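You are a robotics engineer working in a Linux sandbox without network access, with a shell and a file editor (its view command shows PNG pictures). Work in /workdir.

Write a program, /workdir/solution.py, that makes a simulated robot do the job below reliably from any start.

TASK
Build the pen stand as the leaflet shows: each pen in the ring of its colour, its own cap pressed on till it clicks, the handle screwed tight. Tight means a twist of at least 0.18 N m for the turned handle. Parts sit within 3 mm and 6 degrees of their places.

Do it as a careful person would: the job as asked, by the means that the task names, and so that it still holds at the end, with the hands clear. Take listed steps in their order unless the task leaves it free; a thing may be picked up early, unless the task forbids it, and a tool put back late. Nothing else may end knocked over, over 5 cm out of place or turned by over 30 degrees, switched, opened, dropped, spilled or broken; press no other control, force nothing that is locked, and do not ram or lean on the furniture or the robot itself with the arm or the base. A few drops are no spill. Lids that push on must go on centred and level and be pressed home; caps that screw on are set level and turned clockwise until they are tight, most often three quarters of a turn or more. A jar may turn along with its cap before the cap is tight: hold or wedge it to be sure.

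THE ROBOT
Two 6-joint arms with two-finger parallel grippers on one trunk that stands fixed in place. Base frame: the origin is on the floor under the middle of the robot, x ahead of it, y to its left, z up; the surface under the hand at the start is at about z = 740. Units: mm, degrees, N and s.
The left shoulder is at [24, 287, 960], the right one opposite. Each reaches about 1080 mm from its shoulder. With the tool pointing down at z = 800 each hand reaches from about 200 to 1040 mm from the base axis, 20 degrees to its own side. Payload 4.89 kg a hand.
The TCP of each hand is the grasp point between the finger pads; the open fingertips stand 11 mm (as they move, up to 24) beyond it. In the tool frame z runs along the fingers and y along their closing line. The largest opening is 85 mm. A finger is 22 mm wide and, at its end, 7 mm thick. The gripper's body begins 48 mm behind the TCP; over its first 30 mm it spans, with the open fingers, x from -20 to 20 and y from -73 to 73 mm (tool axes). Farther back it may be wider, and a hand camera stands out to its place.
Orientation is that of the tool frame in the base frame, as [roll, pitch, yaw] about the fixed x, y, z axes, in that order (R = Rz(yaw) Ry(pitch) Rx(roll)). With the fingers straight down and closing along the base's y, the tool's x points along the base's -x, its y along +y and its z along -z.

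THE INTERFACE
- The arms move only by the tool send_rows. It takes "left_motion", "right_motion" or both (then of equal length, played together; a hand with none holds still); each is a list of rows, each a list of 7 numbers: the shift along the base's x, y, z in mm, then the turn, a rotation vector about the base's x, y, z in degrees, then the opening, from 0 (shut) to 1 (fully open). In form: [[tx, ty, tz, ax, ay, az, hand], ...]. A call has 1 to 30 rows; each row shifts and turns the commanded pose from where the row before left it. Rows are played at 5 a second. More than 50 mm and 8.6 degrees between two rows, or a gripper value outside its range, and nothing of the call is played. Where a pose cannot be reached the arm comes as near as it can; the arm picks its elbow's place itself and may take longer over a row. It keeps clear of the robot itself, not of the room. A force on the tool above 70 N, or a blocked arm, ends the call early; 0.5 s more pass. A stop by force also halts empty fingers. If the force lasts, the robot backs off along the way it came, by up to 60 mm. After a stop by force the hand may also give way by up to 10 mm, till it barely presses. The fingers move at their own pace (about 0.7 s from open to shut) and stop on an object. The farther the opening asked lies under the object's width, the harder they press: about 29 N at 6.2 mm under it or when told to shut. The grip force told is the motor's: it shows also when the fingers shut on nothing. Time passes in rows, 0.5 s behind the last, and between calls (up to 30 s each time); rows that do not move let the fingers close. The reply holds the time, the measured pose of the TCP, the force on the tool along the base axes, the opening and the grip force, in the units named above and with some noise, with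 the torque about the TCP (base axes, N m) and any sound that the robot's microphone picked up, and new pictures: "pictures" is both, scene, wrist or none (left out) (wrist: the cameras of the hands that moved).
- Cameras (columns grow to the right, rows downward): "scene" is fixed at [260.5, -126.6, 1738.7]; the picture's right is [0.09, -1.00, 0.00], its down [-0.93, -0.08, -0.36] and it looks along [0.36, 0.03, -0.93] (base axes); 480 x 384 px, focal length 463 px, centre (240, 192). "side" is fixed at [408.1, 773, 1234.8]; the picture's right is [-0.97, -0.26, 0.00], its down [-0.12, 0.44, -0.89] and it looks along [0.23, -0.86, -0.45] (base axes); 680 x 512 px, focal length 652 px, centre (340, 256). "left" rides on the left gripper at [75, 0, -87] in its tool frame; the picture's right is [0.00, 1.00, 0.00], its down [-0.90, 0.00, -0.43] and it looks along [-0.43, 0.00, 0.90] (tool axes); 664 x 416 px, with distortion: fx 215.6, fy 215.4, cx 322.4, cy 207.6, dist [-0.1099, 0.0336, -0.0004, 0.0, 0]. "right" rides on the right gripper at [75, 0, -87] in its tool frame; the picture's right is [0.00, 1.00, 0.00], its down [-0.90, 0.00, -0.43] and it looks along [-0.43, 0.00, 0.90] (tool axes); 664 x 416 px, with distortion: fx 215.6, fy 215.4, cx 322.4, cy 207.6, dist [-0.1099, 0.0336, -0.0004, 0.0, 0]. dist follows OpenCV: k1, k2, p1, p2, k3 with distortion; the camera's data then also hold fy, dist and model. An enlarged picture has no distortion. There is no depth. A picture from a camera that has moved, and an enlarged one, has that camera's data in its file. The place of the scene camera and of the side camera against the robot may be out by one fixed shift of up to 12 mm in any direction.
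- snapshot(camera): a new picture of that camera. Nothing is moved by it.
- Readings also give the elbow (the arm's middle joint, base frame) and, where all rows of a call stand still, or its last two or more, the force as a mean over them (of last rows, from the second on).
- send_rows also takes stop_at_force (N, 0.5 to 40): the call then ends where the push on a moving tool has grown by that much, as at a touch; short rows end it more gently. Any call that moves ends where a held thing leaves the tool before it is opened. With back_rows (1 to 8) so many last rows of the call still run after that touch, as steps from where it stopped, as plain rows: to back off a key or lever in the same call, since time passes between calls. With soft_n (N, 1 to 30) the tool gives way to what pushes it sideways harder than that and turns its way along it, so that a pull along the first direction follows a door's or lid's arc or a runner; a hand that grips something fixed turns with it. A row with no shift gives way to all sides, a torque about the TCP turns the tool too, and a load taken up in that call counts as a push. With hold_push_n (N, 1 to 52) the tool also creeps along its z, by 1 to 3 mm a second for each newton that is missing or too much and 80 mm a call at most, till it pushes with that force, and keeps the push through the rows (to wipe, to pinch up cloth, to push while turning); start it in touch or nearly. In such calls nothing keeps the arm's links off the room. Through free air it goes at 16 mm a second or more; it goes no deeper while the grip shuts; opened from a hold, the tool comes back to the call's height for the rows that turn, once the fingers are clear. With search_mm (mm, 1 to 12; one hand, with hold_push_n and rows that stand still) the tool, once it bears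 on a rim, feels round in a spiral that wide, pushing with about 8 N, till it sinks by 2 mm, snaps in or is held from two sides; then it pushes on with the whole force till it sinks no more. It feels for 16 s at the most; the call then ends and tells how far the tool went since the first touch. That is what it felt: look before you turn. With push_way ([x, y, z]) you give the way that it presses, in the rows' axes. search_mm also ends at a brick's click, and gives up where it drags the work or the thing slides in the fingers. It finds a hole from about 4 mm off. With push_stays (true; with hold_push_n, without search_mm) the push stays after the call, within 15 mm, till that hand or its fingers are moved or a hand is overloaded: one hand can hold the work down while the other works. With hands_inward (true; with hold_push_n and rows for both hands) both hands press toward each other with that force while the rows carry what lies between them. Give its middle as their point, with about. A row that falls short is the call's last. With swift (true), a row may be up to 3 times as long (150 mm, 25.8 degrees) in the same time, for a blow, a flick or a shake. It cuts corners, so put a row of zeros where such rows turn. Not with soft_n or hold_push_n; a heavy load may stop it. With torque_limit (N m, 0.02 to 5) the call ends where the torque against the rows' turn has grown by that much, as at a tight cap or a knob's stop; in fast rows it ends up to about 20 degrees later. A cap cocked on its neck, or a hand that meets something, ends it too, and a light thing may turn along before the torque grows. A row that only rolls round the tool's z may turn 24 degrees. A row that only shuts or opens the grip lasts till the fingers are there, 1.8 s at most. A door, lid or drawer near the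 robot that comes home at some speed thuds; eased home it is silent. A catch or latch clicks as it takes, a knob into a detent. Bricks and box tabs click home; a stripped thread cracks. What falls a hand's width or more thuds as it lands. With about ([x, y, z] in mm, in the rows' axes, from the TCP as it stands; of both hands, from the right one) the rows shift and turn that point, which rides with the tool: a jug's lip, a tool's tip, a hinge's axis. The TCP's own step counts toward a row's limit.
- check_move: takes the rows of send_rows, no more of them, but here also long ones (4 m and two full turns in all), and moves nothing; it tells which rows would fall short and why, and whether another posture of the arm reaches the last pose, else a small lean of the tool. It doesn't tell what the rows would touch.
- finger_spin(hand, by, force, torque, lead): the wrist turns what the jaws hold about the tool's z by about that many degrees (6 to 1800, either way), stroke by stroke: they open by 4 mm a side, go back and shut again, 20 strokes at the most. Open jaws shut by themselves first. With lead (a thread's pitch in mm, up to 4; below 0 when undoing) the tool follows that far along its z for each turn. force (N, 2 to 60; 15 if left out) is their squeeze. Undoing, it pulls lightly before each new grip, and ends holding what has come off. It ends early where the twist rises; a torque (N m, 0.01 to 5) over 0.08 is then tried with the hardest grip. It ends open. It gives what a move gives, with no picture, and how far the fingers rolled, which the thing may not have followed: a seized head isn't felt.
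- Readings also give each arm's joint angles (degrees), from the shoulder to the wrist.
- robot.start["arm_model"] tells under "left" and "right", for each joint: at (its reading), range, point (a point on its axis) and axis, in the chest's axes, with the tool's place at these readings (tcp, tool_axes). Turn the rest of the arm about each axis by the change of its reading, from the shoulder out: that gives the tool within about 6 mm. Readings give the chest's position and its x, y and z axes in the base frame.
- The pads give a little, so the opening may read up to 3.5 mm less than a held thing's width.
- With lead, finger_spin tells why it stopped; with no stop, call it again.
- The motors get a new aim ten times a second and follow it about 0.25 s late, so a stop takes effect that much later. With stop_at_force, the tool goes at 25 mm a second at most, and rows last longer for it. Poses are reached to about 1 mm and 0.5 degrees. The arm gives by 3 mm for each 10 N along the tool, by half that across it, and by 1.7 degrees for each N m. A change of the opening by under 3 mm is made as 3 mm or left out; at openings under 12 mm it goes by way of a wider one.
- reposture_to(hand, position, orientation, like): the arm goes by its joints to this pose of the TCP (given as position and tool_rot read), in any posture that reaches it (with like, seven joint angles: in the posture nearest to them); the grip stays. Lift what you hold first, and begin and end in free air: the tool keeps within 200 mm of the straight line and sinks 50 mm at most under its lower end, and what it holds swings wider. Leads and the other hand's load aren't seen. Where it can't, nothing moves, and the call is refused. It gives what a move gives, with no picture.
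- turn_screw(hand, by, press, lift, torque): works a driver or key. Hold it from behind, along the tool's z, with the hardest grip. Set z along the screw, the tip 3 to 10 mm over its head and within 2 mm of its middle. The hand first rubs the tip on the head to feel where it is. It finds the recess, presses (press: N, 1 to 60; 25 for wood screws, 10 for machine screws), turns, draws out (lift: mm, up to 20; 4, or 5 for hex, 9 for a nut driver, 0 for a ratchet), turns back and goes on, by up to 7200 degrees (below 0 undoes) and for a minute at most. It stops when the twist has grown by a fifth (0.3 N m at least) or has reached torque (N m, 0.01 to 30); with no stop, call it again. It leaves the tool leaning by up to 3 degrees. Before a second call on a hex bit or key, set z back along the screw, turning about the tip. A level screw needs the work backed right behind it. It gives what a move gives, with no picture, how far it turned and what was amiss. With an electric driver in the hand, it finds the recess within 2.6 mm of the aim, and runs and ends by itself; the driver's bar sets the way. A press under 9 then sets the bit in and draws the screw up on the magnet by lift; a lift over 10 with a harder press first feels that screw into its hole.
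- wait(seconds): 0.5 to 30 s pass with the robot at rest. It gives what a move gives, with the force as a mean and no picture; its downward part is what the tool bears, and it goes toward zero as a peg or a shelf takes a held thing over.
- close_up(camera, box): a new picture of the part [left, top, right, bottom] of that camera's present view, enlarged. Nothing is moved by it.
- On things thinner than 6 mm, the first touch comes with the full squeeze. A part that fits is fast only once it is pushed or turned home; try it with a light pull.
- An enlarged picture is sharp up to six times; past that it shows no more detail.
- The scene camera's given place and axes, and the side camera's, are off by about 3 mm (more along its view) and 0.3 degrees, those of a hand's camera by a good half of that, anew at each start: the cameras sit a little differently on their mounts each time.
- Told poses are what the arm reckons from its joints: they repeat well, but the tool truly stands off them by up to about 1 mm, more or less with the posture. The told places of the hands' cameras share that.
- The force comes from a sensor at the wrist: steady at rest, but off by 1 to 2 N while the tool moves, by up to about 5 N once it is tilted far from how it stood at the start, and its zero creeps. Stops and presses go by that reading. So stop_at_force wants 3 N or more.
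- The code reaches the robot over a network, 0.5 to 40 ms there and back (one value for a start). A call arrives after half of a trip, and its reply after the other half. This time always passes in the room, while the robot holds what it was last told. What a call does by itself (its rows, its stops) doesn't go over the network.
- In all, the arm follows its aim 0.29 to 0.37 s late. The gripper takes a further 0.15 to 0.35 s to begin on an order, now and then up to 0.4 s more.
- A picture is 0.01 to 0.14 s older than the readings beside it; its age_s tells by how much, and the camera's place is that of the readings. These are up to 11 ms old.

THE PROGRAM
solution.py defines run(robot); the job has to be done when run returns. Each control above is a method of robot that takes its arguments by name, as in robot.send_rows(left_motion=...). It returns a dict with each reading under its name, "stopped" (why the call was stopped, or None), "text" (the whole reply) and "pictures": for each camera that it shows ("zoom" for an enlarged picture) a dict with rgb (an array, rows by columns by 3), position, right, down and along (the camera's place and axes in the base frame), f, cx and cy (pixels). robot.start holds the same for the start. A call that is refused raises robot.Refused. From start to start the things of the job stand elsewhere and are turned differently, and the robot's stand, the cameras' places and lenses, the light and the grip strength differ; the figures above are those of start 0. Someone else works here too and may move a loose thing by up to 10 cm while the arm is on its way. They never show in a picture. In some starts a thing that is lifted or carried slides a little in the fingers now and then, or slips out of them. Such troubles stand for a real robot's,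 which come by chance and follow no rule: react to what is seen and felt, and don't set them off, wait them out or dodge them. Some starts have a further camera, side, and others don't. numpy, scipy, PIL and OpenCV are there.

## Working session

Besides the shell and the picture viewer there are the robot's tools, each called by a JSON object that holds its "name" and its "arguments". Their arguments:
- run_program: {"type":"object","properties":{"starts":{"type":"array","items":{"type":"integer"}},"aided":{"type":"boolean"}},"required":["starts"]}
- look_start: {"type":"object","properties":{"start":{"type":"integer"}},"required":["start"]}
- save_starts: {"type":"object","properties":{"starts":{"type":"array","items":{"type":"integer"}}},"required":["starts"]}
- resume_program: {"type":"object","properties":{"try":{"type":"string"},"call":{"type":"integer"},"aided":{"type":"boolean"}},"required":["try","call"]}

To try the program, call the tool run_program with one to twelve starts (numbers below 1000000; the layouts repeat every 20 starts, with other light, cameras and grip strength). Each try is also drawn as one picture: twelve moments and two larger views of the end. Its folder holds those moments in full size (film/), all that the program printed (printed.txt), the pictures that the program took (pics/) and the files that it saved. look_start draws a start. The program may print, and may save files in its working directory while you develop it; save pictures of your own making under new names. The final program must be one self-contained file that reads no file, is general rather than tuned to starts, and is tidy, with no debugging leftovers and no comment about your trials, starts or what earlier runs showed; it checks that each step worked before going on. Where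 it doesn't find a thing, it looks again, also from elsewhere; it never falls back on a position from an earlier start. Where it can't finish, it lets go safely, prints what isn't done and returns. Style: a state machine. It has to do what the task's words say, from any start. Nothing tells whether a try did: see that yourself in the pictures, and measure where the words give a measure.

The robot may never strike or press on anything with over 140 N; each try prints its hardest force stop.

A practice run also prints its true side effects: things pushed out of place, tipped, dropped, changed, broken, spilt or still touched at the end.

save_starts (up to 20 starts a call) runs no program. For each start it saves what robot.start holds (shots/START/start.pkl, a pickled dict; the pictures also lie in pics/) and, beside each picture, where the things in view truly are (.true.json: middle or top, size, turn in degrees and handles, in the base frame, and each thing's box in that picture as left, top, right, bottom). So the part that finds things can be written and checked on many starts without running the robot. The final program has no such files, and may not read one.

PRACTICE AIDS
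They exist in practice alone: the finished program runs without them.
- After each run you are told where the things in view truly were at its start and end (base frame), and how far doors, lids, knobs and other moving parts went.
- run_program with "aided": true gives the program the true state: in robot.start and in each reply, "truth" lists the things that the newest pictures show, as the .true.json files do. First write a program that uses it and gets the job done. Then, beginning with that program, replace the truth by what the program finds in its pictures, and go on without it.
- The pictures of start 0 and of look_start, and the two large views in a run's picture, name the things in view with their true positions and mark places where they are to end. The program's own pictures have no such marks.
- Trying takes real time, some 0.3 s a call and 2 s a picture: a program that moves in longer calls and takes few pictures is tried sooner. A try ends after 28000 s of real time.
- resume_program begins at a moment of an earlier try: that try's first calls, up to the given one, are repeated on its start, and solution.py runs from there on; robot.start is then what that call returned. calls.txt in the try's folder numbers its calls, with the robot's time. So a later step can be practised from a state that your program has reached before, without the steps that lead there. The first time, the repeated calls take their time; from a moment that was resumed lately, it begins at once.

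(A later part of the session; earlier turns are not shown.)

View /workdir/v/a.png

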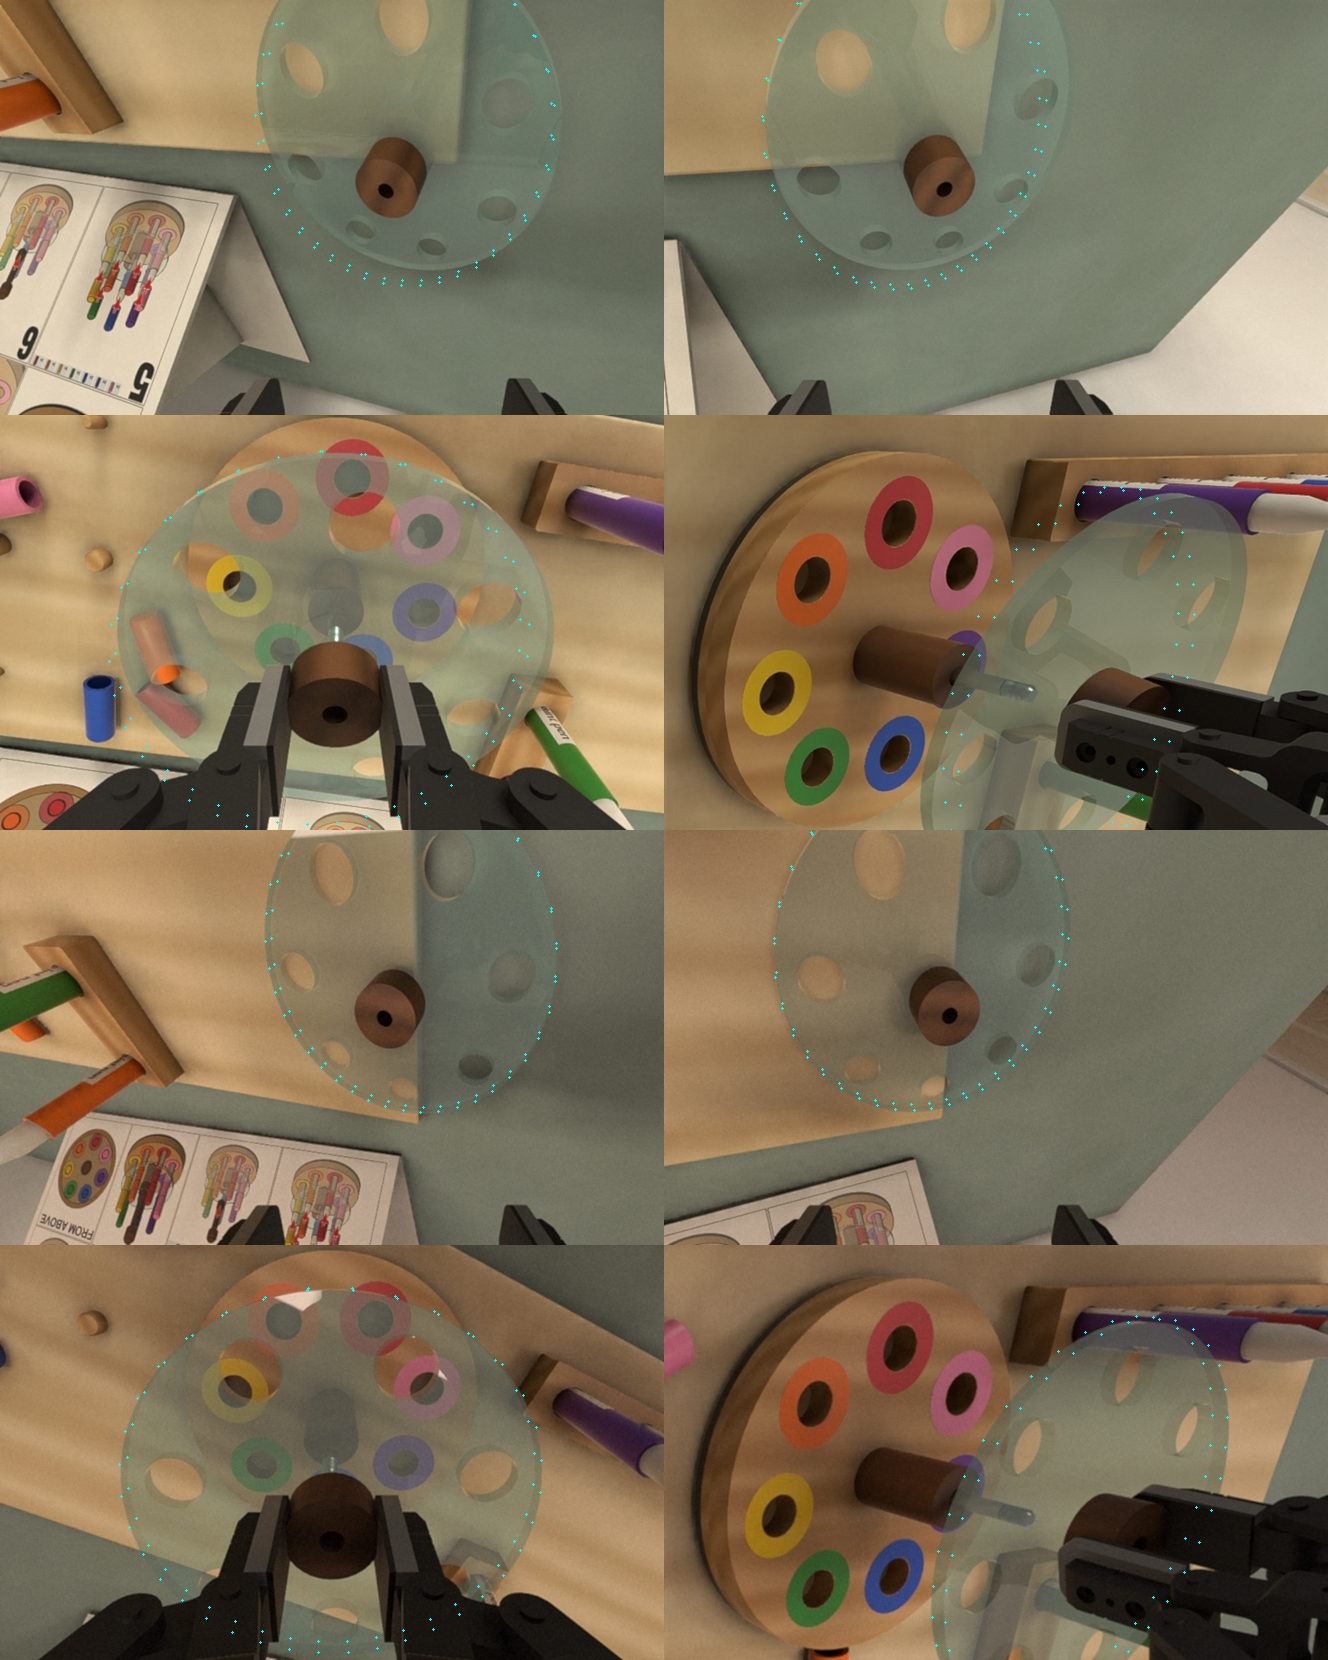

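```bash
cd /workdir; wc -l src/*.py; cat src/10_head.py src/20_camera.py src/25_colour.py src/28_hand.py
```

```text
   117 src/10_head.py
   116 src/20_camera.py
    54 src/25_colour.py
    34 src/28_hand.py
   211 src/30_arm.py
   122 src/40_stand.py
   396 src/45_part.py
   374 src/50_scene.py
   309 src/60_plan.py
   454 src/70_job.py
  2187 total
"""Builds the pen stand: sleeve, clear disc, seven pens, their caps and the handle.

The job is a state machine (class Job). Everything is found with the cameras: the
rings of the base calibrate both hand cameras, and the parts are fitted as solids of
revolution to their outlines. Parts that lie are passed from one hand to the other,
which leaves them along the fingers, ready to be set down from above.
Units are mm, degrees, N and N m.
"""
import collections
import contextlib
import copy
import functools
import itertools

import cv2
import numpy as np
from scipy.optimize import least_squares, linear_sum_assignment

X, Y, UP = np.eye(3)

# The kit. Levels count from the top face of the base.
BASE_RADIUS = 73.0
RING_CIRCLE = 50.0
RING_RADIUS = 17.0
RING_STEP = 360.0 / 7
ROD_TOP = 72.0
DISC_TOP = 44.0
NIB_TOP = 109.0
TRAY_LEVEL = -25.0
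TABLE_LEVEL = -36.0
TABLE_HEIGHT = 740.0
WORK_HALF = (345.0, 600.0)  # how far from the base parts are looked for

# The tray that the kit comes on, about its own middle: pegs (x, y, radius, height),
# racks (x, y, half depth, half width, height) and the sockets in them.
TRAY_HALF = (125.0, 340.0)
TRAY_PEGS = ([(-15, y, 5.7, 10) for y in (-130, -185, -240, -295)]
             + [(-85, y, 5.7, 10) for y in (-185, -240, -295)]
             + [(-85, -130, 2.7, 13), (70, -200, 2.7, 13)])
TRAY_RACKS = [(-85, 206, 17.5, 112, 23), (67.5, 135, 46, 17.5, 23)]
TRAY_SOCKETS = [(-85, 112 + 47 * n) for n in range(5)] + [(40, 135), (95, 135)]
LEAFLET_WIDTH = 420.0
LEAFLET_HEIGHT = 275.0
LEAFLET_LEAN = 26.0

FULL_WIDTH = 85.0


class Trouble(Exception):
    """A step did not work out; it may be tried again."""


# ------------------------------------------------------------------ geometry

def unit(v):
    v = np.asarray(v, float)
    return v / np.maximum(np.linalg.norm(v, axis=-1, keepdims=True), 1e-12)


def length(v):
    return float(np.linalg.norm(v))


def turn(vector):
    """The rotation matrix of a rotation vector in degrees."""
    return cv2.Rodrigues(np.radians(np.asarray(vector, float)))[0]


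def turn_of(matrix):
    """The rotation vector of a matrix, in degrees."""
    return np.degrees(cv2.Rodrigues(np.ascontiguousarray(matrix, float))[0].ravel())


def angle(a, b):
    return float(np.degrees(np.arctan2(length(np.cross(a, b)), np.dot(a, b))))


def align(a, b):
    """The rotation vector that takes direction a to direction b the shortest way."""
    return unit(np.cross(a, b)) * angle(a, b)


def wrap(value, period=360.0):
    return (value + period / 2) % period - period / 2


def heading(degrees):
    """Level unit vectors with these bearings."""
    a = np.radians(degrees)
    return np.stack([np.cos(a), np.sin(a), 0 * a], -1)


def bearing(v):
    return float(np.degrees(np.arctan2(v[1], v[0])))


def frame(z, x):
    """Axes with the given z, and with x as near to the given one as can be."""
    z = unit(z)
    x = unit(np.asarray(x, float) - z * np.dot(x, z))
    return np.column_stack([x, np.cross(z, x), z])


def across(axis):
    """Two unit vectors square to an axis."""
    axes = frame(axis, UP if abs(axis[2]) < 0.8 else X)
    return axes[:, 0], axes[:, 1]


def downward(yaw=0.0):
    """Fingers straight down; at yaw 0 the camera is on the robot's side."""
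    return turn(UP * yaw) @ np.diag([-1.0, 1.0, -1.0])


def lean_and_yaw(axes):
    lean = align(-UP, axes[:, 2])
    return lean, bearing(-turn(-lean) @ axes[:, 0])


# ------------------------------------------------------------------ cameras

class View:
    """A picture with the camera that took it."""

    def __init__(self, picture, eye):
        self.eye = eye
        self.rgb = np.asarray(picture["rgb"], np.uint8)
        self.size = np.array(self.rgb.shape[1::-1])
        self.focal = np.array([picture["f"], picture.get("fy", picture["f"])], float)
        self.centre = np.array([picture["cx"], picture["cy"]], float) - 0.5
        self.dist = np.array(picture.get("dist", np.zeros(5)), float)
        self.told_place = np.array(picture["position"], float)
        self.told_axes = frame(picture["along"], picture["right"])
        self.smooth = cv2.GaussianBlur(np.float32(self.rgb), (0, 0), 0.7)
        self.tones = None
        self.masks = {}
        self.doubt = 0.4  # by how many mm all of the picture may be off
        self.open = np.ones(self.rgb.shape[:2], np.uint8)
        self.correct()

    def correct(self):
        """Applies what is known about the errors of the camera's mount and of its arm."""
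        self.place = self.told_place + self.told_axes @ self.eye.mount[:3] + self.eye.offset
        self.axes = self.told_axes @ turn(self.eye.mount[3:])

    def project(self, points):
        q = (np.asarray(points, float) - self.place) @ self.axes
        n = q[..., :2] / np.maximum(q[..., 2:], 1.0)
        if self.dist.any():
            k1, k2, p1, p2, k3 = self.dist
            x, y = n[..., 0], n[..., 1]
            r2 = np.minimum(x * x + y * y, 9.0)
            gain = 1 + r2 * (k1 + r2 * (k2 + r2 * k3))
            n = np.stack([x * gain + 2 * p1 * x * y + p2 * (r2 + 2 * x * x),
                          y * gain + p1 * (r2 + 2 * y * y) + 2 * p2 * x * y], -1)
        return np.clip(n * self.focal + self.centre, -9000, 9000)

    def rays(self, pixels):
        matrix = np.array([[self.focal[0], 0, self.centre[0]],
                           [0, self.focal[1], self.centre[1]], [0, 0, 1]])
        pixels = np.asarray(pixels, float).reshape(-1, 1, 2)
        n = cv2.undistortPointsIter(pixels, matrix, self.dist, None, None, (3, 30, 1e-9))
        return unit(np.column_stack([n[:, 0], np.ones(len(n))]) @ self.axes.T)

    def on_level(self, pixels, z):
        rays = self.rays(pixels)
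        return self.place + rays * ((z - self.place[2]) / np.minimum(rays[:, 2:], -0.05))

    def scale(self, points):
        """About how many pixels a millimetre spans at these points."""
        points = np.asarray(points, float)
        side = unit(np.cross(points - self.place, self.axes[:, 1]))
        rise = unit(np.cross(points - self.place, side))
        here = self.project(points)
        return np.sqrt(np.linalg.norm(self.project(points + side) - here, axis=-1)
                       * np.linalg.norm(self.project(points + rise) - here, axis=-1)) + 1e-6

    def mask(self, colour):
        """How surely each pixel has the colour."""
        if self.tones is None:
            self.tones = balanced_tones(self.smooth, self.eye.gains)
        if colour not in self.masks:
            self.masks[colour] = likeness(self.tones, colour)
        return self.masks[colour]

    def hull(self, points):
        """The outline of a convex thing in the picture; empty if it is behind the camera."""
        points = points[(points - self.place) @ self.axes[:, 2] > 15]
        if len(points) < 3:
            return np.zeros((0, 2), np.float32)
        return cv2.convexHull(np.float32(self.project(points)))[:, 0]

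    def fill(self, image, points, value):
        """Paints the outline of a convex thing into an image of this view."""
        hull = self.hull(points)
        if len(hull):
            cv2.fillConvexPoly(image, np.int32(np.rint(hull)), value)

    def leave_out_hand(self, place, axes, width):
        for piece in hand_pieces(int(round(width)))[:5]:
            self.fill(self.open, place + piece @ axes.T, 0)
        self.open[:2] = self.open[-2:] = self.open[:, :2] = self.open[:, -2:] = 0

    def without(self, outlines):
        """The open part of the picture, but for some convex things."""
        image = self.open.copy()
        for points in outlines:
            self.fill(image, points, 0)
        return image

    def shows(self, pixels):
        """Which pixels are in the picture and not behind the camera's own hand."""
        inside = np.all((pixels >= 0) & (pixels <= self.size - 1), axis=-1)
        return inside & (sample(self.open, pixels) > 0)


def sample(image, pixels):
    """The image's values at pixels, an array of any shape that ends in (column, row)."""
    shape = pixels.shape[:-1]
    flat = pixels.reshape(-1, 2).astype(np.float32)
    count = len(flat)
    flat = np.pad(flat, ((0, -count % 512 if count else 512), (0, 0))).reshape(-1, 512, 2)
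    values = cv2.remap(image, flat, None, cv2.INTER_LINEAR, borderMode=cv2.BORDER_REPLICATE)
    return values.reshape((-1,) + image.shape[2:])[:count].reshape(shape + image.shape[2:])


class Eye:
    """A camera, with the corrections and the colours that were learnt for it."""

    def __init__(self):
        self.mount = np.zeros(6)
        self.offset = np.zeros(3)
        self.gains = np.ones(3)


# ------------------------------------------------------------------ colours

# The rings in white light; a camera's white balance is learnt from them.
RING_RGB = {"red": (165, 59, 56), "orange": (187, 90, 43), "yellow": (197, 154, 40),
            "green": (75, 133, 62), "blue": (66, 85, 149), "purple": (104, 66, 122),
            "pink": (195, 113, 128)}
COLOURS = list(RING_RGB)

# Ranges of hue, saturation and brightness, as balanced_tones measures them.
TONES = {"red": ((18, 37), (0.30, 2), (8, 999)),
         "orange": ((38, 59), (0.33, 2), (18, 999)),
         "yellow": ((63, 92), (0.26, 2), (18, 999)),
         "green": ((120, 178), (0.12, 2), (8, 999)),
         "blue": ((234, 278), (0.14, 2), (8, 999)),
         "purple": ((292, 348), (0.11, 2), (8, 999)),
         "pink": ((-12, 27), (0.11, 0.31), (30, 999)),
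         "brown": ((22, 53.5), (0.09, 0.38), (10, 142)),
         "wood": ((45, 75), (0.08, 0.3), (50, 999))}


def tint_of(rgb):
    rgb = np.asarray(rgb, np.float32) + 2
    return rgb / rgb.sum(-1, keepdims=True)


def balanced_tones(rgb, gains):
    """Hue, saturation and brightness after white balance."""
    rgb = np.asarray(rgb, np.float32) / np.float32(gains)
    red, green, blue = np.moveaxis(tint_of(rgb), -1, 0)
    u, w = red - green, (red + green) / 2 - blue
    return np.degrees(np.arctan2(w, u)), np.hypot(u, w), rgb.mean(-1)


def likeness(tones, colour):
    """From 0 to 1: how surely these tones have the colour."""
    hue, saturation, brightness = tones
    hues, saturations, brightnesses = TONES[colour]
    if colour == "brown":
        # The darker it is, the less red a brown need be to stand out from the pale woods.
        hue = hue + np.maximum(brightness - 80, -36) / 12
    margins = [(hues[1] - hues[0]) / 2 - np.abs(wrap(hue - np.float32(np.mean(hues)))),
               np.minimum(saturation - saturations[0], saturations[1] - saturation) * 80,
               np.minimum(brightness - brightnesses[0], brightnesses[1] - brightness) / 5]
    return np.clip(np.min(margins, axis=0) / 5 + 0.5, 0, 1).astype(np.float32)


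def name_rings(rgb):
    """The colour of each ring, and the camera's gains, from the rings' values in a picture."""
    known = np.log(list(RING_RGB.values()))
    gains = np.exp(np.mean(np.log(rgb + 1.0) - known, axis=0))
    misfit = np.linalg.norm(tint_of(rgb / gains)[:, None] - tint_of(np.exp(known)), axis=-1)
    return [COLOURS[i] for i in linear_sum_assignment(misfit)[1]], gains


# ------------------------------------------------------------------ the gripper

def tip_reach(width):
    """How far the fingertips stand beyond the TCP at an opening."""
    return float(np.sqrt(57.5 ** 2 - (width / 2 - 5.7) ** 2) - 33)


def block(*ranges, step):
    lines = [np.linspace(low, high, int(np.ceil((high - low) / step)) + 1) for low, high in ranges]
    return np.array(list(itertools.product(*lines)), float)


@functools.lru_cache(maxsize=None)
def hand_pieces(width):
    """Points in the tool's axes: both pads, both linkages and the palm, then all the rest."""
    tip, inner = tip_reach(width), width / 2
    pad = block((-11, 11), (inner, inner + 7.5), (tip - 36, tip), step=3.8)
    link = []
    for z in np.arange(tip - 36, -92, -6):
        outer = np.interp(-z, [36 - tip, 49 - tip, 66, 88], [inner + 8.5, inner + 32, 70, 73])
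        half = 14.5 if z > tip - 41 else 19.5
        link.append(block((-half, half), (min(inner, 70 + z), outer), (z, z), step=7))
    link = np.vstack(link)
    palm = block((-20, 20), (-30, 30), (-90, -50), step=14)
    rims = [radius * heading(np.arange(0, 360, 12)) + UP * z for radius, z in
            ((25, -92), (38, -96), (38, -120), (45, -150), (60, -180), (60, -230), (60, -280))]
    camera = block((-54, 100), (-16, 16), (-122, -88), step=11)
    return pad, pad * [1, -1, 1], link, link * [1, -1, 1], palm, np.vstack([*rims, camera])


def hand_points(width):
    return np.vstack(hand_pieces(int(round(width))))
```

```bash
cd /workdir; cat src/30_arm.py src/40_stand.py
```

```text
# ------------------------------------------------------------------ the robot

class Arm:
    """One arm: its readings, its kinematics and the rows that take it to a pose."""

    JOINTS = (0, 1, 3, 4, 5, 6)

    def __init__(self, name, readings):
        self.name = name
        self.side = 1.0 if name == "left" else -1.0
        self.readings = readings
        self.eye = Eye()
        self.lens = None  # the camera's last whole picture
        self.seat = None  # the camera's told pose in the tool's axes
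        self.model = {k: np.array(v, float) for k, v in readings["arm_model"][name].items()}
        self.opening = float(np.clip(self.width / FULL_WIDTH, 0, 1))
        self.load = None  # the part that it holds, in the tool's axes

    def read(self, what):
        return np.array(self.readings[f"{self.name}_{what}"], float)

    @property
    def place(self):
        return self.read("position") + self.eye.offset

    @property
    def axes(self):
        roll, pitch, yaw = self.read("tool_rot")
        return turn(UP * yaw) @ turn(Y * pitch) @ turn(X * roll)

    @property
    def width(self):
        return float(self.read("grip_width"))

    @property
    def pose(self):
        return self.place, self.axes

    def take(self, part, between_pads=False):
        """Notes that the hand holds a part which is at this pose, or was as the pads shut on it."""
        self.load = part.moved(-self.place @ self.axes, self.axes.T)
        self.load.held = True
        if between_pads:
            self.load.centre[1] = 0
            if abs(self.load.axis[1]) < 0.5:
                self.load.axis = unit(self.load.axis * [1, 0, 1])

    def held(self):
        return self.load.moved(*self.pose)

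    def body(self):
        """Points of the hand and its load, in the tool's axes."""
        if self.load is not None:
            return np.vstack([hand_points(self.width), self.load.skin(23)])
        return np.vstack([hand_points(self.width), hand_points(self.opening * FULL_WIDTH)])

    def view(self, picture):
        view = View(picture, self.eye)
        view.leave_out_hand(*self.pose, self.width)
        return view

    def forward(self, joints):
        """The tool's pose at these joint angles, and its derivatives per radian."""
        model, axes, shift, lines = self.model, np.eye(3), np.zeros(3), []
        for j in self.JOINTS:
            axis, point = axes @ model["axis"][j], axes @ model["point"][j] + shift
            step = turn(axis * (joints[j] - model["at"][j]))
            axes, shift = step @ axes, step @ (shift - point) + point
            lines.append((axis, point))
        tcp = axes @ model["tcp"] + shift
        axis, point = np.array(lines).transpose(1, 0, 2)
        slopes = np.vstack([np.cross(axis, tcp - point).T, axis.T])
        return tcp + self.readings["chest position"], axes @ model["tool_axes"].T, slopes

    def follow(self, joints, poses):
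        """The joint angles after passing through the poses, or None if one is out of reach."""
        joints, active = joints.copy(), list(self.JOINTS)
        low, high = (self.model["range"][active] + [3, -3]).T
        low[2] += 6
        for place, axes in poses:
            for _ in range(8):
                now, now_axes, slopes = self.forward(joints)
                error = np.append(place - now, np.radians(turn_of(axes @ now_axes.T)))
                if length(error[:3]) < 1 and length(error[3:]) < 0.01:
                    break
                step = np.degrees(np.linalg.lstsq(slopes, error, rcond=None)[0])
                joints[active] += step * min(1.0, 20 / (np.abs(step).max() + 1e-9))
            else:
                return None
            if np.any(joints[active] < low) or np.any(joints[active] > high):
                return None
        return joints

    def way(self, start, goal, joints, step):
        """Poses on a straight line, turning the way round that the wrist allows."""
        (lean, yaw), (goal_lean, goal_yaw) = lean_and_yaw(start[1]), lean_and_yaw(goal[1])
        short = wrap(goal_yaw - yaw)
        for spin in (short, short - np.copysign(360, short)):
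            count = int(np.ceil(max(1, length(goal[0] - start[0]) / step,
                                    (length(goal_lean - lean) + abs(spin)) / 8)))
            poses = [(start[0] + (goal[0] - start[0]) * t,
                      turn(lean + (goal_lean - lean) * t) @ downward(yaw + spin * t))
                     for t in np.arange(1, count + 1) / count]
            reached = self.follow(joints, poses)
            if reached is not None:
                return poses, reached
        raise Trouble(f"the {self.name} arm cannot reach {np.rint(goal[0])}")

    def reaches(self, *stops):
        try:
            self.rows(stops)
        except Trouble:
            return False
        return True

    def rows(self, stops, step=45.0):
        """Rows that lead through the poses, with a pause at each corner."""
        pose, joints, rows = self.pose, self.read("joint angles"), []
        for stop in stops:
            poses, joints = self.way(pose, stop, joints, step)
            rows += self.still(2 if rows else 0)
            for following in poses:
                rows.append(self.row(following[0] - pose[0], turn_of(following[1] @ pose[1].T)))
                pose = following
        return rows

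    def row(self, shift=(0, 0, 0), spin=(0, 0, 0)):
        return [*map(float, shift), *map(float, spin), self.opening]

    def still(self, count):
        return [self.row()] * count


class Rig:
    """The robot's controls, with the newest readings."""

    def __init__(self, robot):
        self.robot = robot
        self.readings = dict(robot.start)
        self.clicked = False  # set when a click is heard
        self.arms = [Arm(name, self.readings) for name in ("left", "right")]

    def other(self, arm):
        return self.arms[1 - self.arms.index(arm)]

    def call(self, control, **arguments):
        try:
            reply = getattr(self.robot, control)(**arguments)
        except self.robot.Refused as refusal:
            raise Trouble(f"{control} was refused: {refusal}") from refusal
        self.readings.update({k: v for k, v in reply.items() if k != "pictures"})
        self.clicked |= "heard: snap" in reply["text"]
        return reply

    def play(self, arm, rows, **options):
        """Plays rows until they end or are stopped. Gives the last reply."""
        for first in range(0, len(rows), 30):
            motion = {f"{arm.name}_motion": rows[first:first + 30]}
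            reply = self.call("send_rows", **motion, **options)
            if reply["stopped"]:
                break
        return reply

    def move(self, arm, *stops, step=45.0):
        """Moves through free air, and makes up for what the hand falls short."""
        place, axes = stops[-1]
        for tolerance in (3.0, 8.0):
            reply = self.play(arm, arm.rows(stops, step) + arm.still(1))
            if reply["stopped"]:
                raise Trouble(f"the {arm.name} arm was stopped: {reply['stopped']}")
            if max(length(arm.place - place), 2 * length(turn_of(arm.axes @ axes.T))) < tolerance:
                return
            stops = stops[-1:]
        raise Trouble(f"the {arm.name} hand did not get to {np.rint(place)}")

    def feel(self, arm, pose, force=5.0, step=2.5):
        """Moves slowly to a pose. Tells whether a touch ended the move."""
        return bool(self.play(arm, arm.rows([pose], step), stop_at_force=force)["stopped"])

    def grip(self, arm, width):
        """Drives the fingers to a width and gives the width that they came to."""
        arm.opening = float(np.clip(width / FULL_WIDTH, 0, 1))
        self.play(arm, arm.still(2))
        return arm.width

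    def picture(self, arm):
        """The whole view of a hand's camera."""
        arm.lens = self.call("snapshot", camera=arm.name)["pictures"][arm.name]
        place, axes = arm.read("position"), arm.axes
        told = frame(arm.lens["along"], arm.lens["right"])
        arm.seat = (arm.lens["position"] - place) @ axes, axes.T @ told
        return arm.view(arm.lens)

    def close_up(self, arm, points):
        """An enlarged picture from a hand's camera that holds these points."""
        if arm.lens is None:
            self.picture(arm)
        right, _, along = (arm.axes @ arm.seat[1]).T
        place = arm.read("position") + arm.axes @ arm.seat[0]
        lens = View(dict(arm.lens, position=place, right=right, along=along), arm.eye)
        pixels = np.clip(lens.project(points), 0, lens.size)
        low, high = pixels.min(0), pixels.max(0)
        share = np.max((high - low) / lens.size)
        if share > 0.75:
            return self.picture(arm)
        half = lens.size * max(share, 1 / 5) / 2
        middle = np.clip((low + high) / 2, half, lens.size - half)
        box = [int(round(v)) for v in (*(middle - half), *(middle + half))]
        return arm.view(self.call("close_up", camera=arm.name, box=box)["pictures"]["zoom"])


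# ------------------------------------------------------------------ the base

def level_grid(low, high, step, z):
    xs, ys = np.arange(low[0], high[0], step), np.arange(low[1], high[1], step)
    return np.stack(np.meshgrid(xs, ys, [z], indexing="ij"), -1)[:, :, 0]


def spot_base(view, z):
    """Seeks seven coloured rings on a circle. Gives the score, the middle and a ring's bearing."""
    step = 2.0
    grid = level_grid((250, -500), (1000, 500), step, z)
    pixels = view.project(grid)
    tint = tint_of(sample(view.rgb, pixels) + 6.0)
    radius = np.hypot(*np.mgrid[-12:13, -12:13]) * step
    ring = np.float32((radius > 9.5) & (radius < 15.5))
    around = np.float32((radius > 18.5) & (radius < 22.5))
    contrast = np.linalg.norm(cv2.filter2D(tint, -1, ring / ring.sum() - around / around.sum()),
                              axis=-1)
    contrast = np.sqrt(np.minimum(contrast, 0.2) / 0.2) * view.shows(pixels)
    best = (0.0, grid[0, 0], 0.0)
    for phase in np.arange(0, RING_STEP, 2.0):
        shifts = np.rint(heading(phase + RING_STEP * np.arange(7)) * RING_CIRCLE / step)
        score = sum(np.roll(contrast, (-int(i), -int(j)), (0, 1)) for i, j, _ in shifts) / 7
        index = np.unravel_index(np.argmax(score), score.shape)
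        if score[index] > best[0]:
            best = (float(score[index]), grid[index], float(phase))
    return best


def steps_in(profiles, span):
    """Where each row falls from 1 to 0, in samples, and how cleanly it does so."""
    total = np.pad(np.cumsum(profiles, 1), ((0, 0), (1, 0)))
    inside = total[:, span:-span] - total[:, :-2 * span]
    outside = total[:, 2 * span:] - total[:, span:-span]
    best, rows = np.argmax(inside - outside, 1), np.arange(len(profiles))
    inside, outside = inside[rows, best], outside[rows, best]
    return best + inside + outside - 0.5, (inside - outside) / span


class Base:
    """The pose of the base: the middle of its top face, and the bearing of ring 0."""

    def __init__(self, centre, phase):
        self.centre = np.array(centre, float)
        self.phase = float(phase)

    def rings(self):
        return self.centre + RING_CIRCLE * heading(self.phase + RING_STEP * np.arange(7))

    def corners(self):
        return self.centre + BASE_RADIUS * heading(np.arange(0, 360, 30))

    def ring_colours(self, view):
        spokes = heading(np.arange(0, 360, 10))
        pixels = view.project(self.rings()[:, None] + 12.7 * spokes)
        return np.median(sample(view.rgb, pixels), axis=1)

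    def ring_edges(self, view, covers=()):
        """Points on the rings' rims, as ring numbers and rays in the camera's axes."""
        spokes, radii = heading(np.arange(0, 360, 8)), np.arange(10.0, 24.1, 0.25)
        numbers, edges = [], []
        for number, middle in enumerate(self.rings()):
            points = middle + spokes[:, None] * radii[:, None]
            pixels = view.project(points)
            free = view.shows(pixels).all(1)
            for part in covers:
                free &= ~part.hides(view, points[:, 8::16], 1.5).any(1)
            if free.sum() < 6:
                continue
            tint = tint_of(sample(view.rgb, pixels[free]))
            ring, wood = np.median(tint[:, 10:18], (0, 1)), np.median(tint[:, 40:46], (0, 1))
            if length(ring - wood) < 0.035:
                continue
            share = np.clip((tint - wood) @ (ring - wood) / length(ring - wood) ** 2, 0, 1)
            index, clean = steps_in(share, 6)
            found = middle + spokes[free] * (radii[0] + 0.25 * index)[:, None]
            edges.extend(found[clean > 0.55])
            numbers.extend([number] * int(np.sum(clean > 0.55)))
        rays = (np.reshape(edges, (-1, 3)) - view.place) @ view.axes
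        return np.array(numbers, int), unit(rays)

    def fitted(self, views, covers=(), calibrate=False):
        """The base as these views show it, or None. Calibrating also corrects their camera."""
        base, eye = self, views[0].eye
        for _ in range(3):
            edges = [base.ring_edges(view, covers) for view in views]

            def misses(p):
                if calibrate:
                    eye.mount = p[5:].copy()
                rings, result = Base(p[:3], p[3]).rings(), []
                for view, (numbers, rays) in zip(views, edges):
                    view.correct()
                    rays = rays @ view.axes.T
                    points = view.place + rays * ((p[2] - view.place[2]) / rays[:, 2:])
                    result.append(np.linalg.norm(points - rings[numbers], axis=1) - p[4])
                return np.concatenate(result)

            def costs(p):
                expected = [(p[2] - self.centre[2]) * (0.3 if calibrate else 30),
                            (p[4] - RING_RADIUS) * 10]
                mount = p[5:] * np.repeat([1.0, 12.0], 3) if calibrate else []
                return np.concatenate([np.tanh(misses(p) / 3) * 3, expected, mount])

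            if len({n for numbers, _ in edges for n in numbers}) < 4:
                return None
            guess = np.concatenate([base.centre, [base.phase, RING_RADIUS],
                                    eye.mount if calibrate else []])
            weights = robust_weights(misses(guess), 0.4, len(costs(guess)))
            best = least_squares(lambda p: costs(p) * weights, guess, method="lm").x
            good = np.abs(misses(best)) < 0.8
            base = Base(best[:3], best[3])
        return base if good.sum() > 50 and good.mean() > 0.7 else None


def robust_weights(misses, least, count):
    """Weights that mute stray misses, padded with ones up to count."""
    limit = max(least, 2.5 * float(np.median(np.abs(misses))))
    return np.pad(1 / np.sqrt(1 + (misses / limit) ** 4), (0, count - len(misses)),
                  constant_values=1.0)
```

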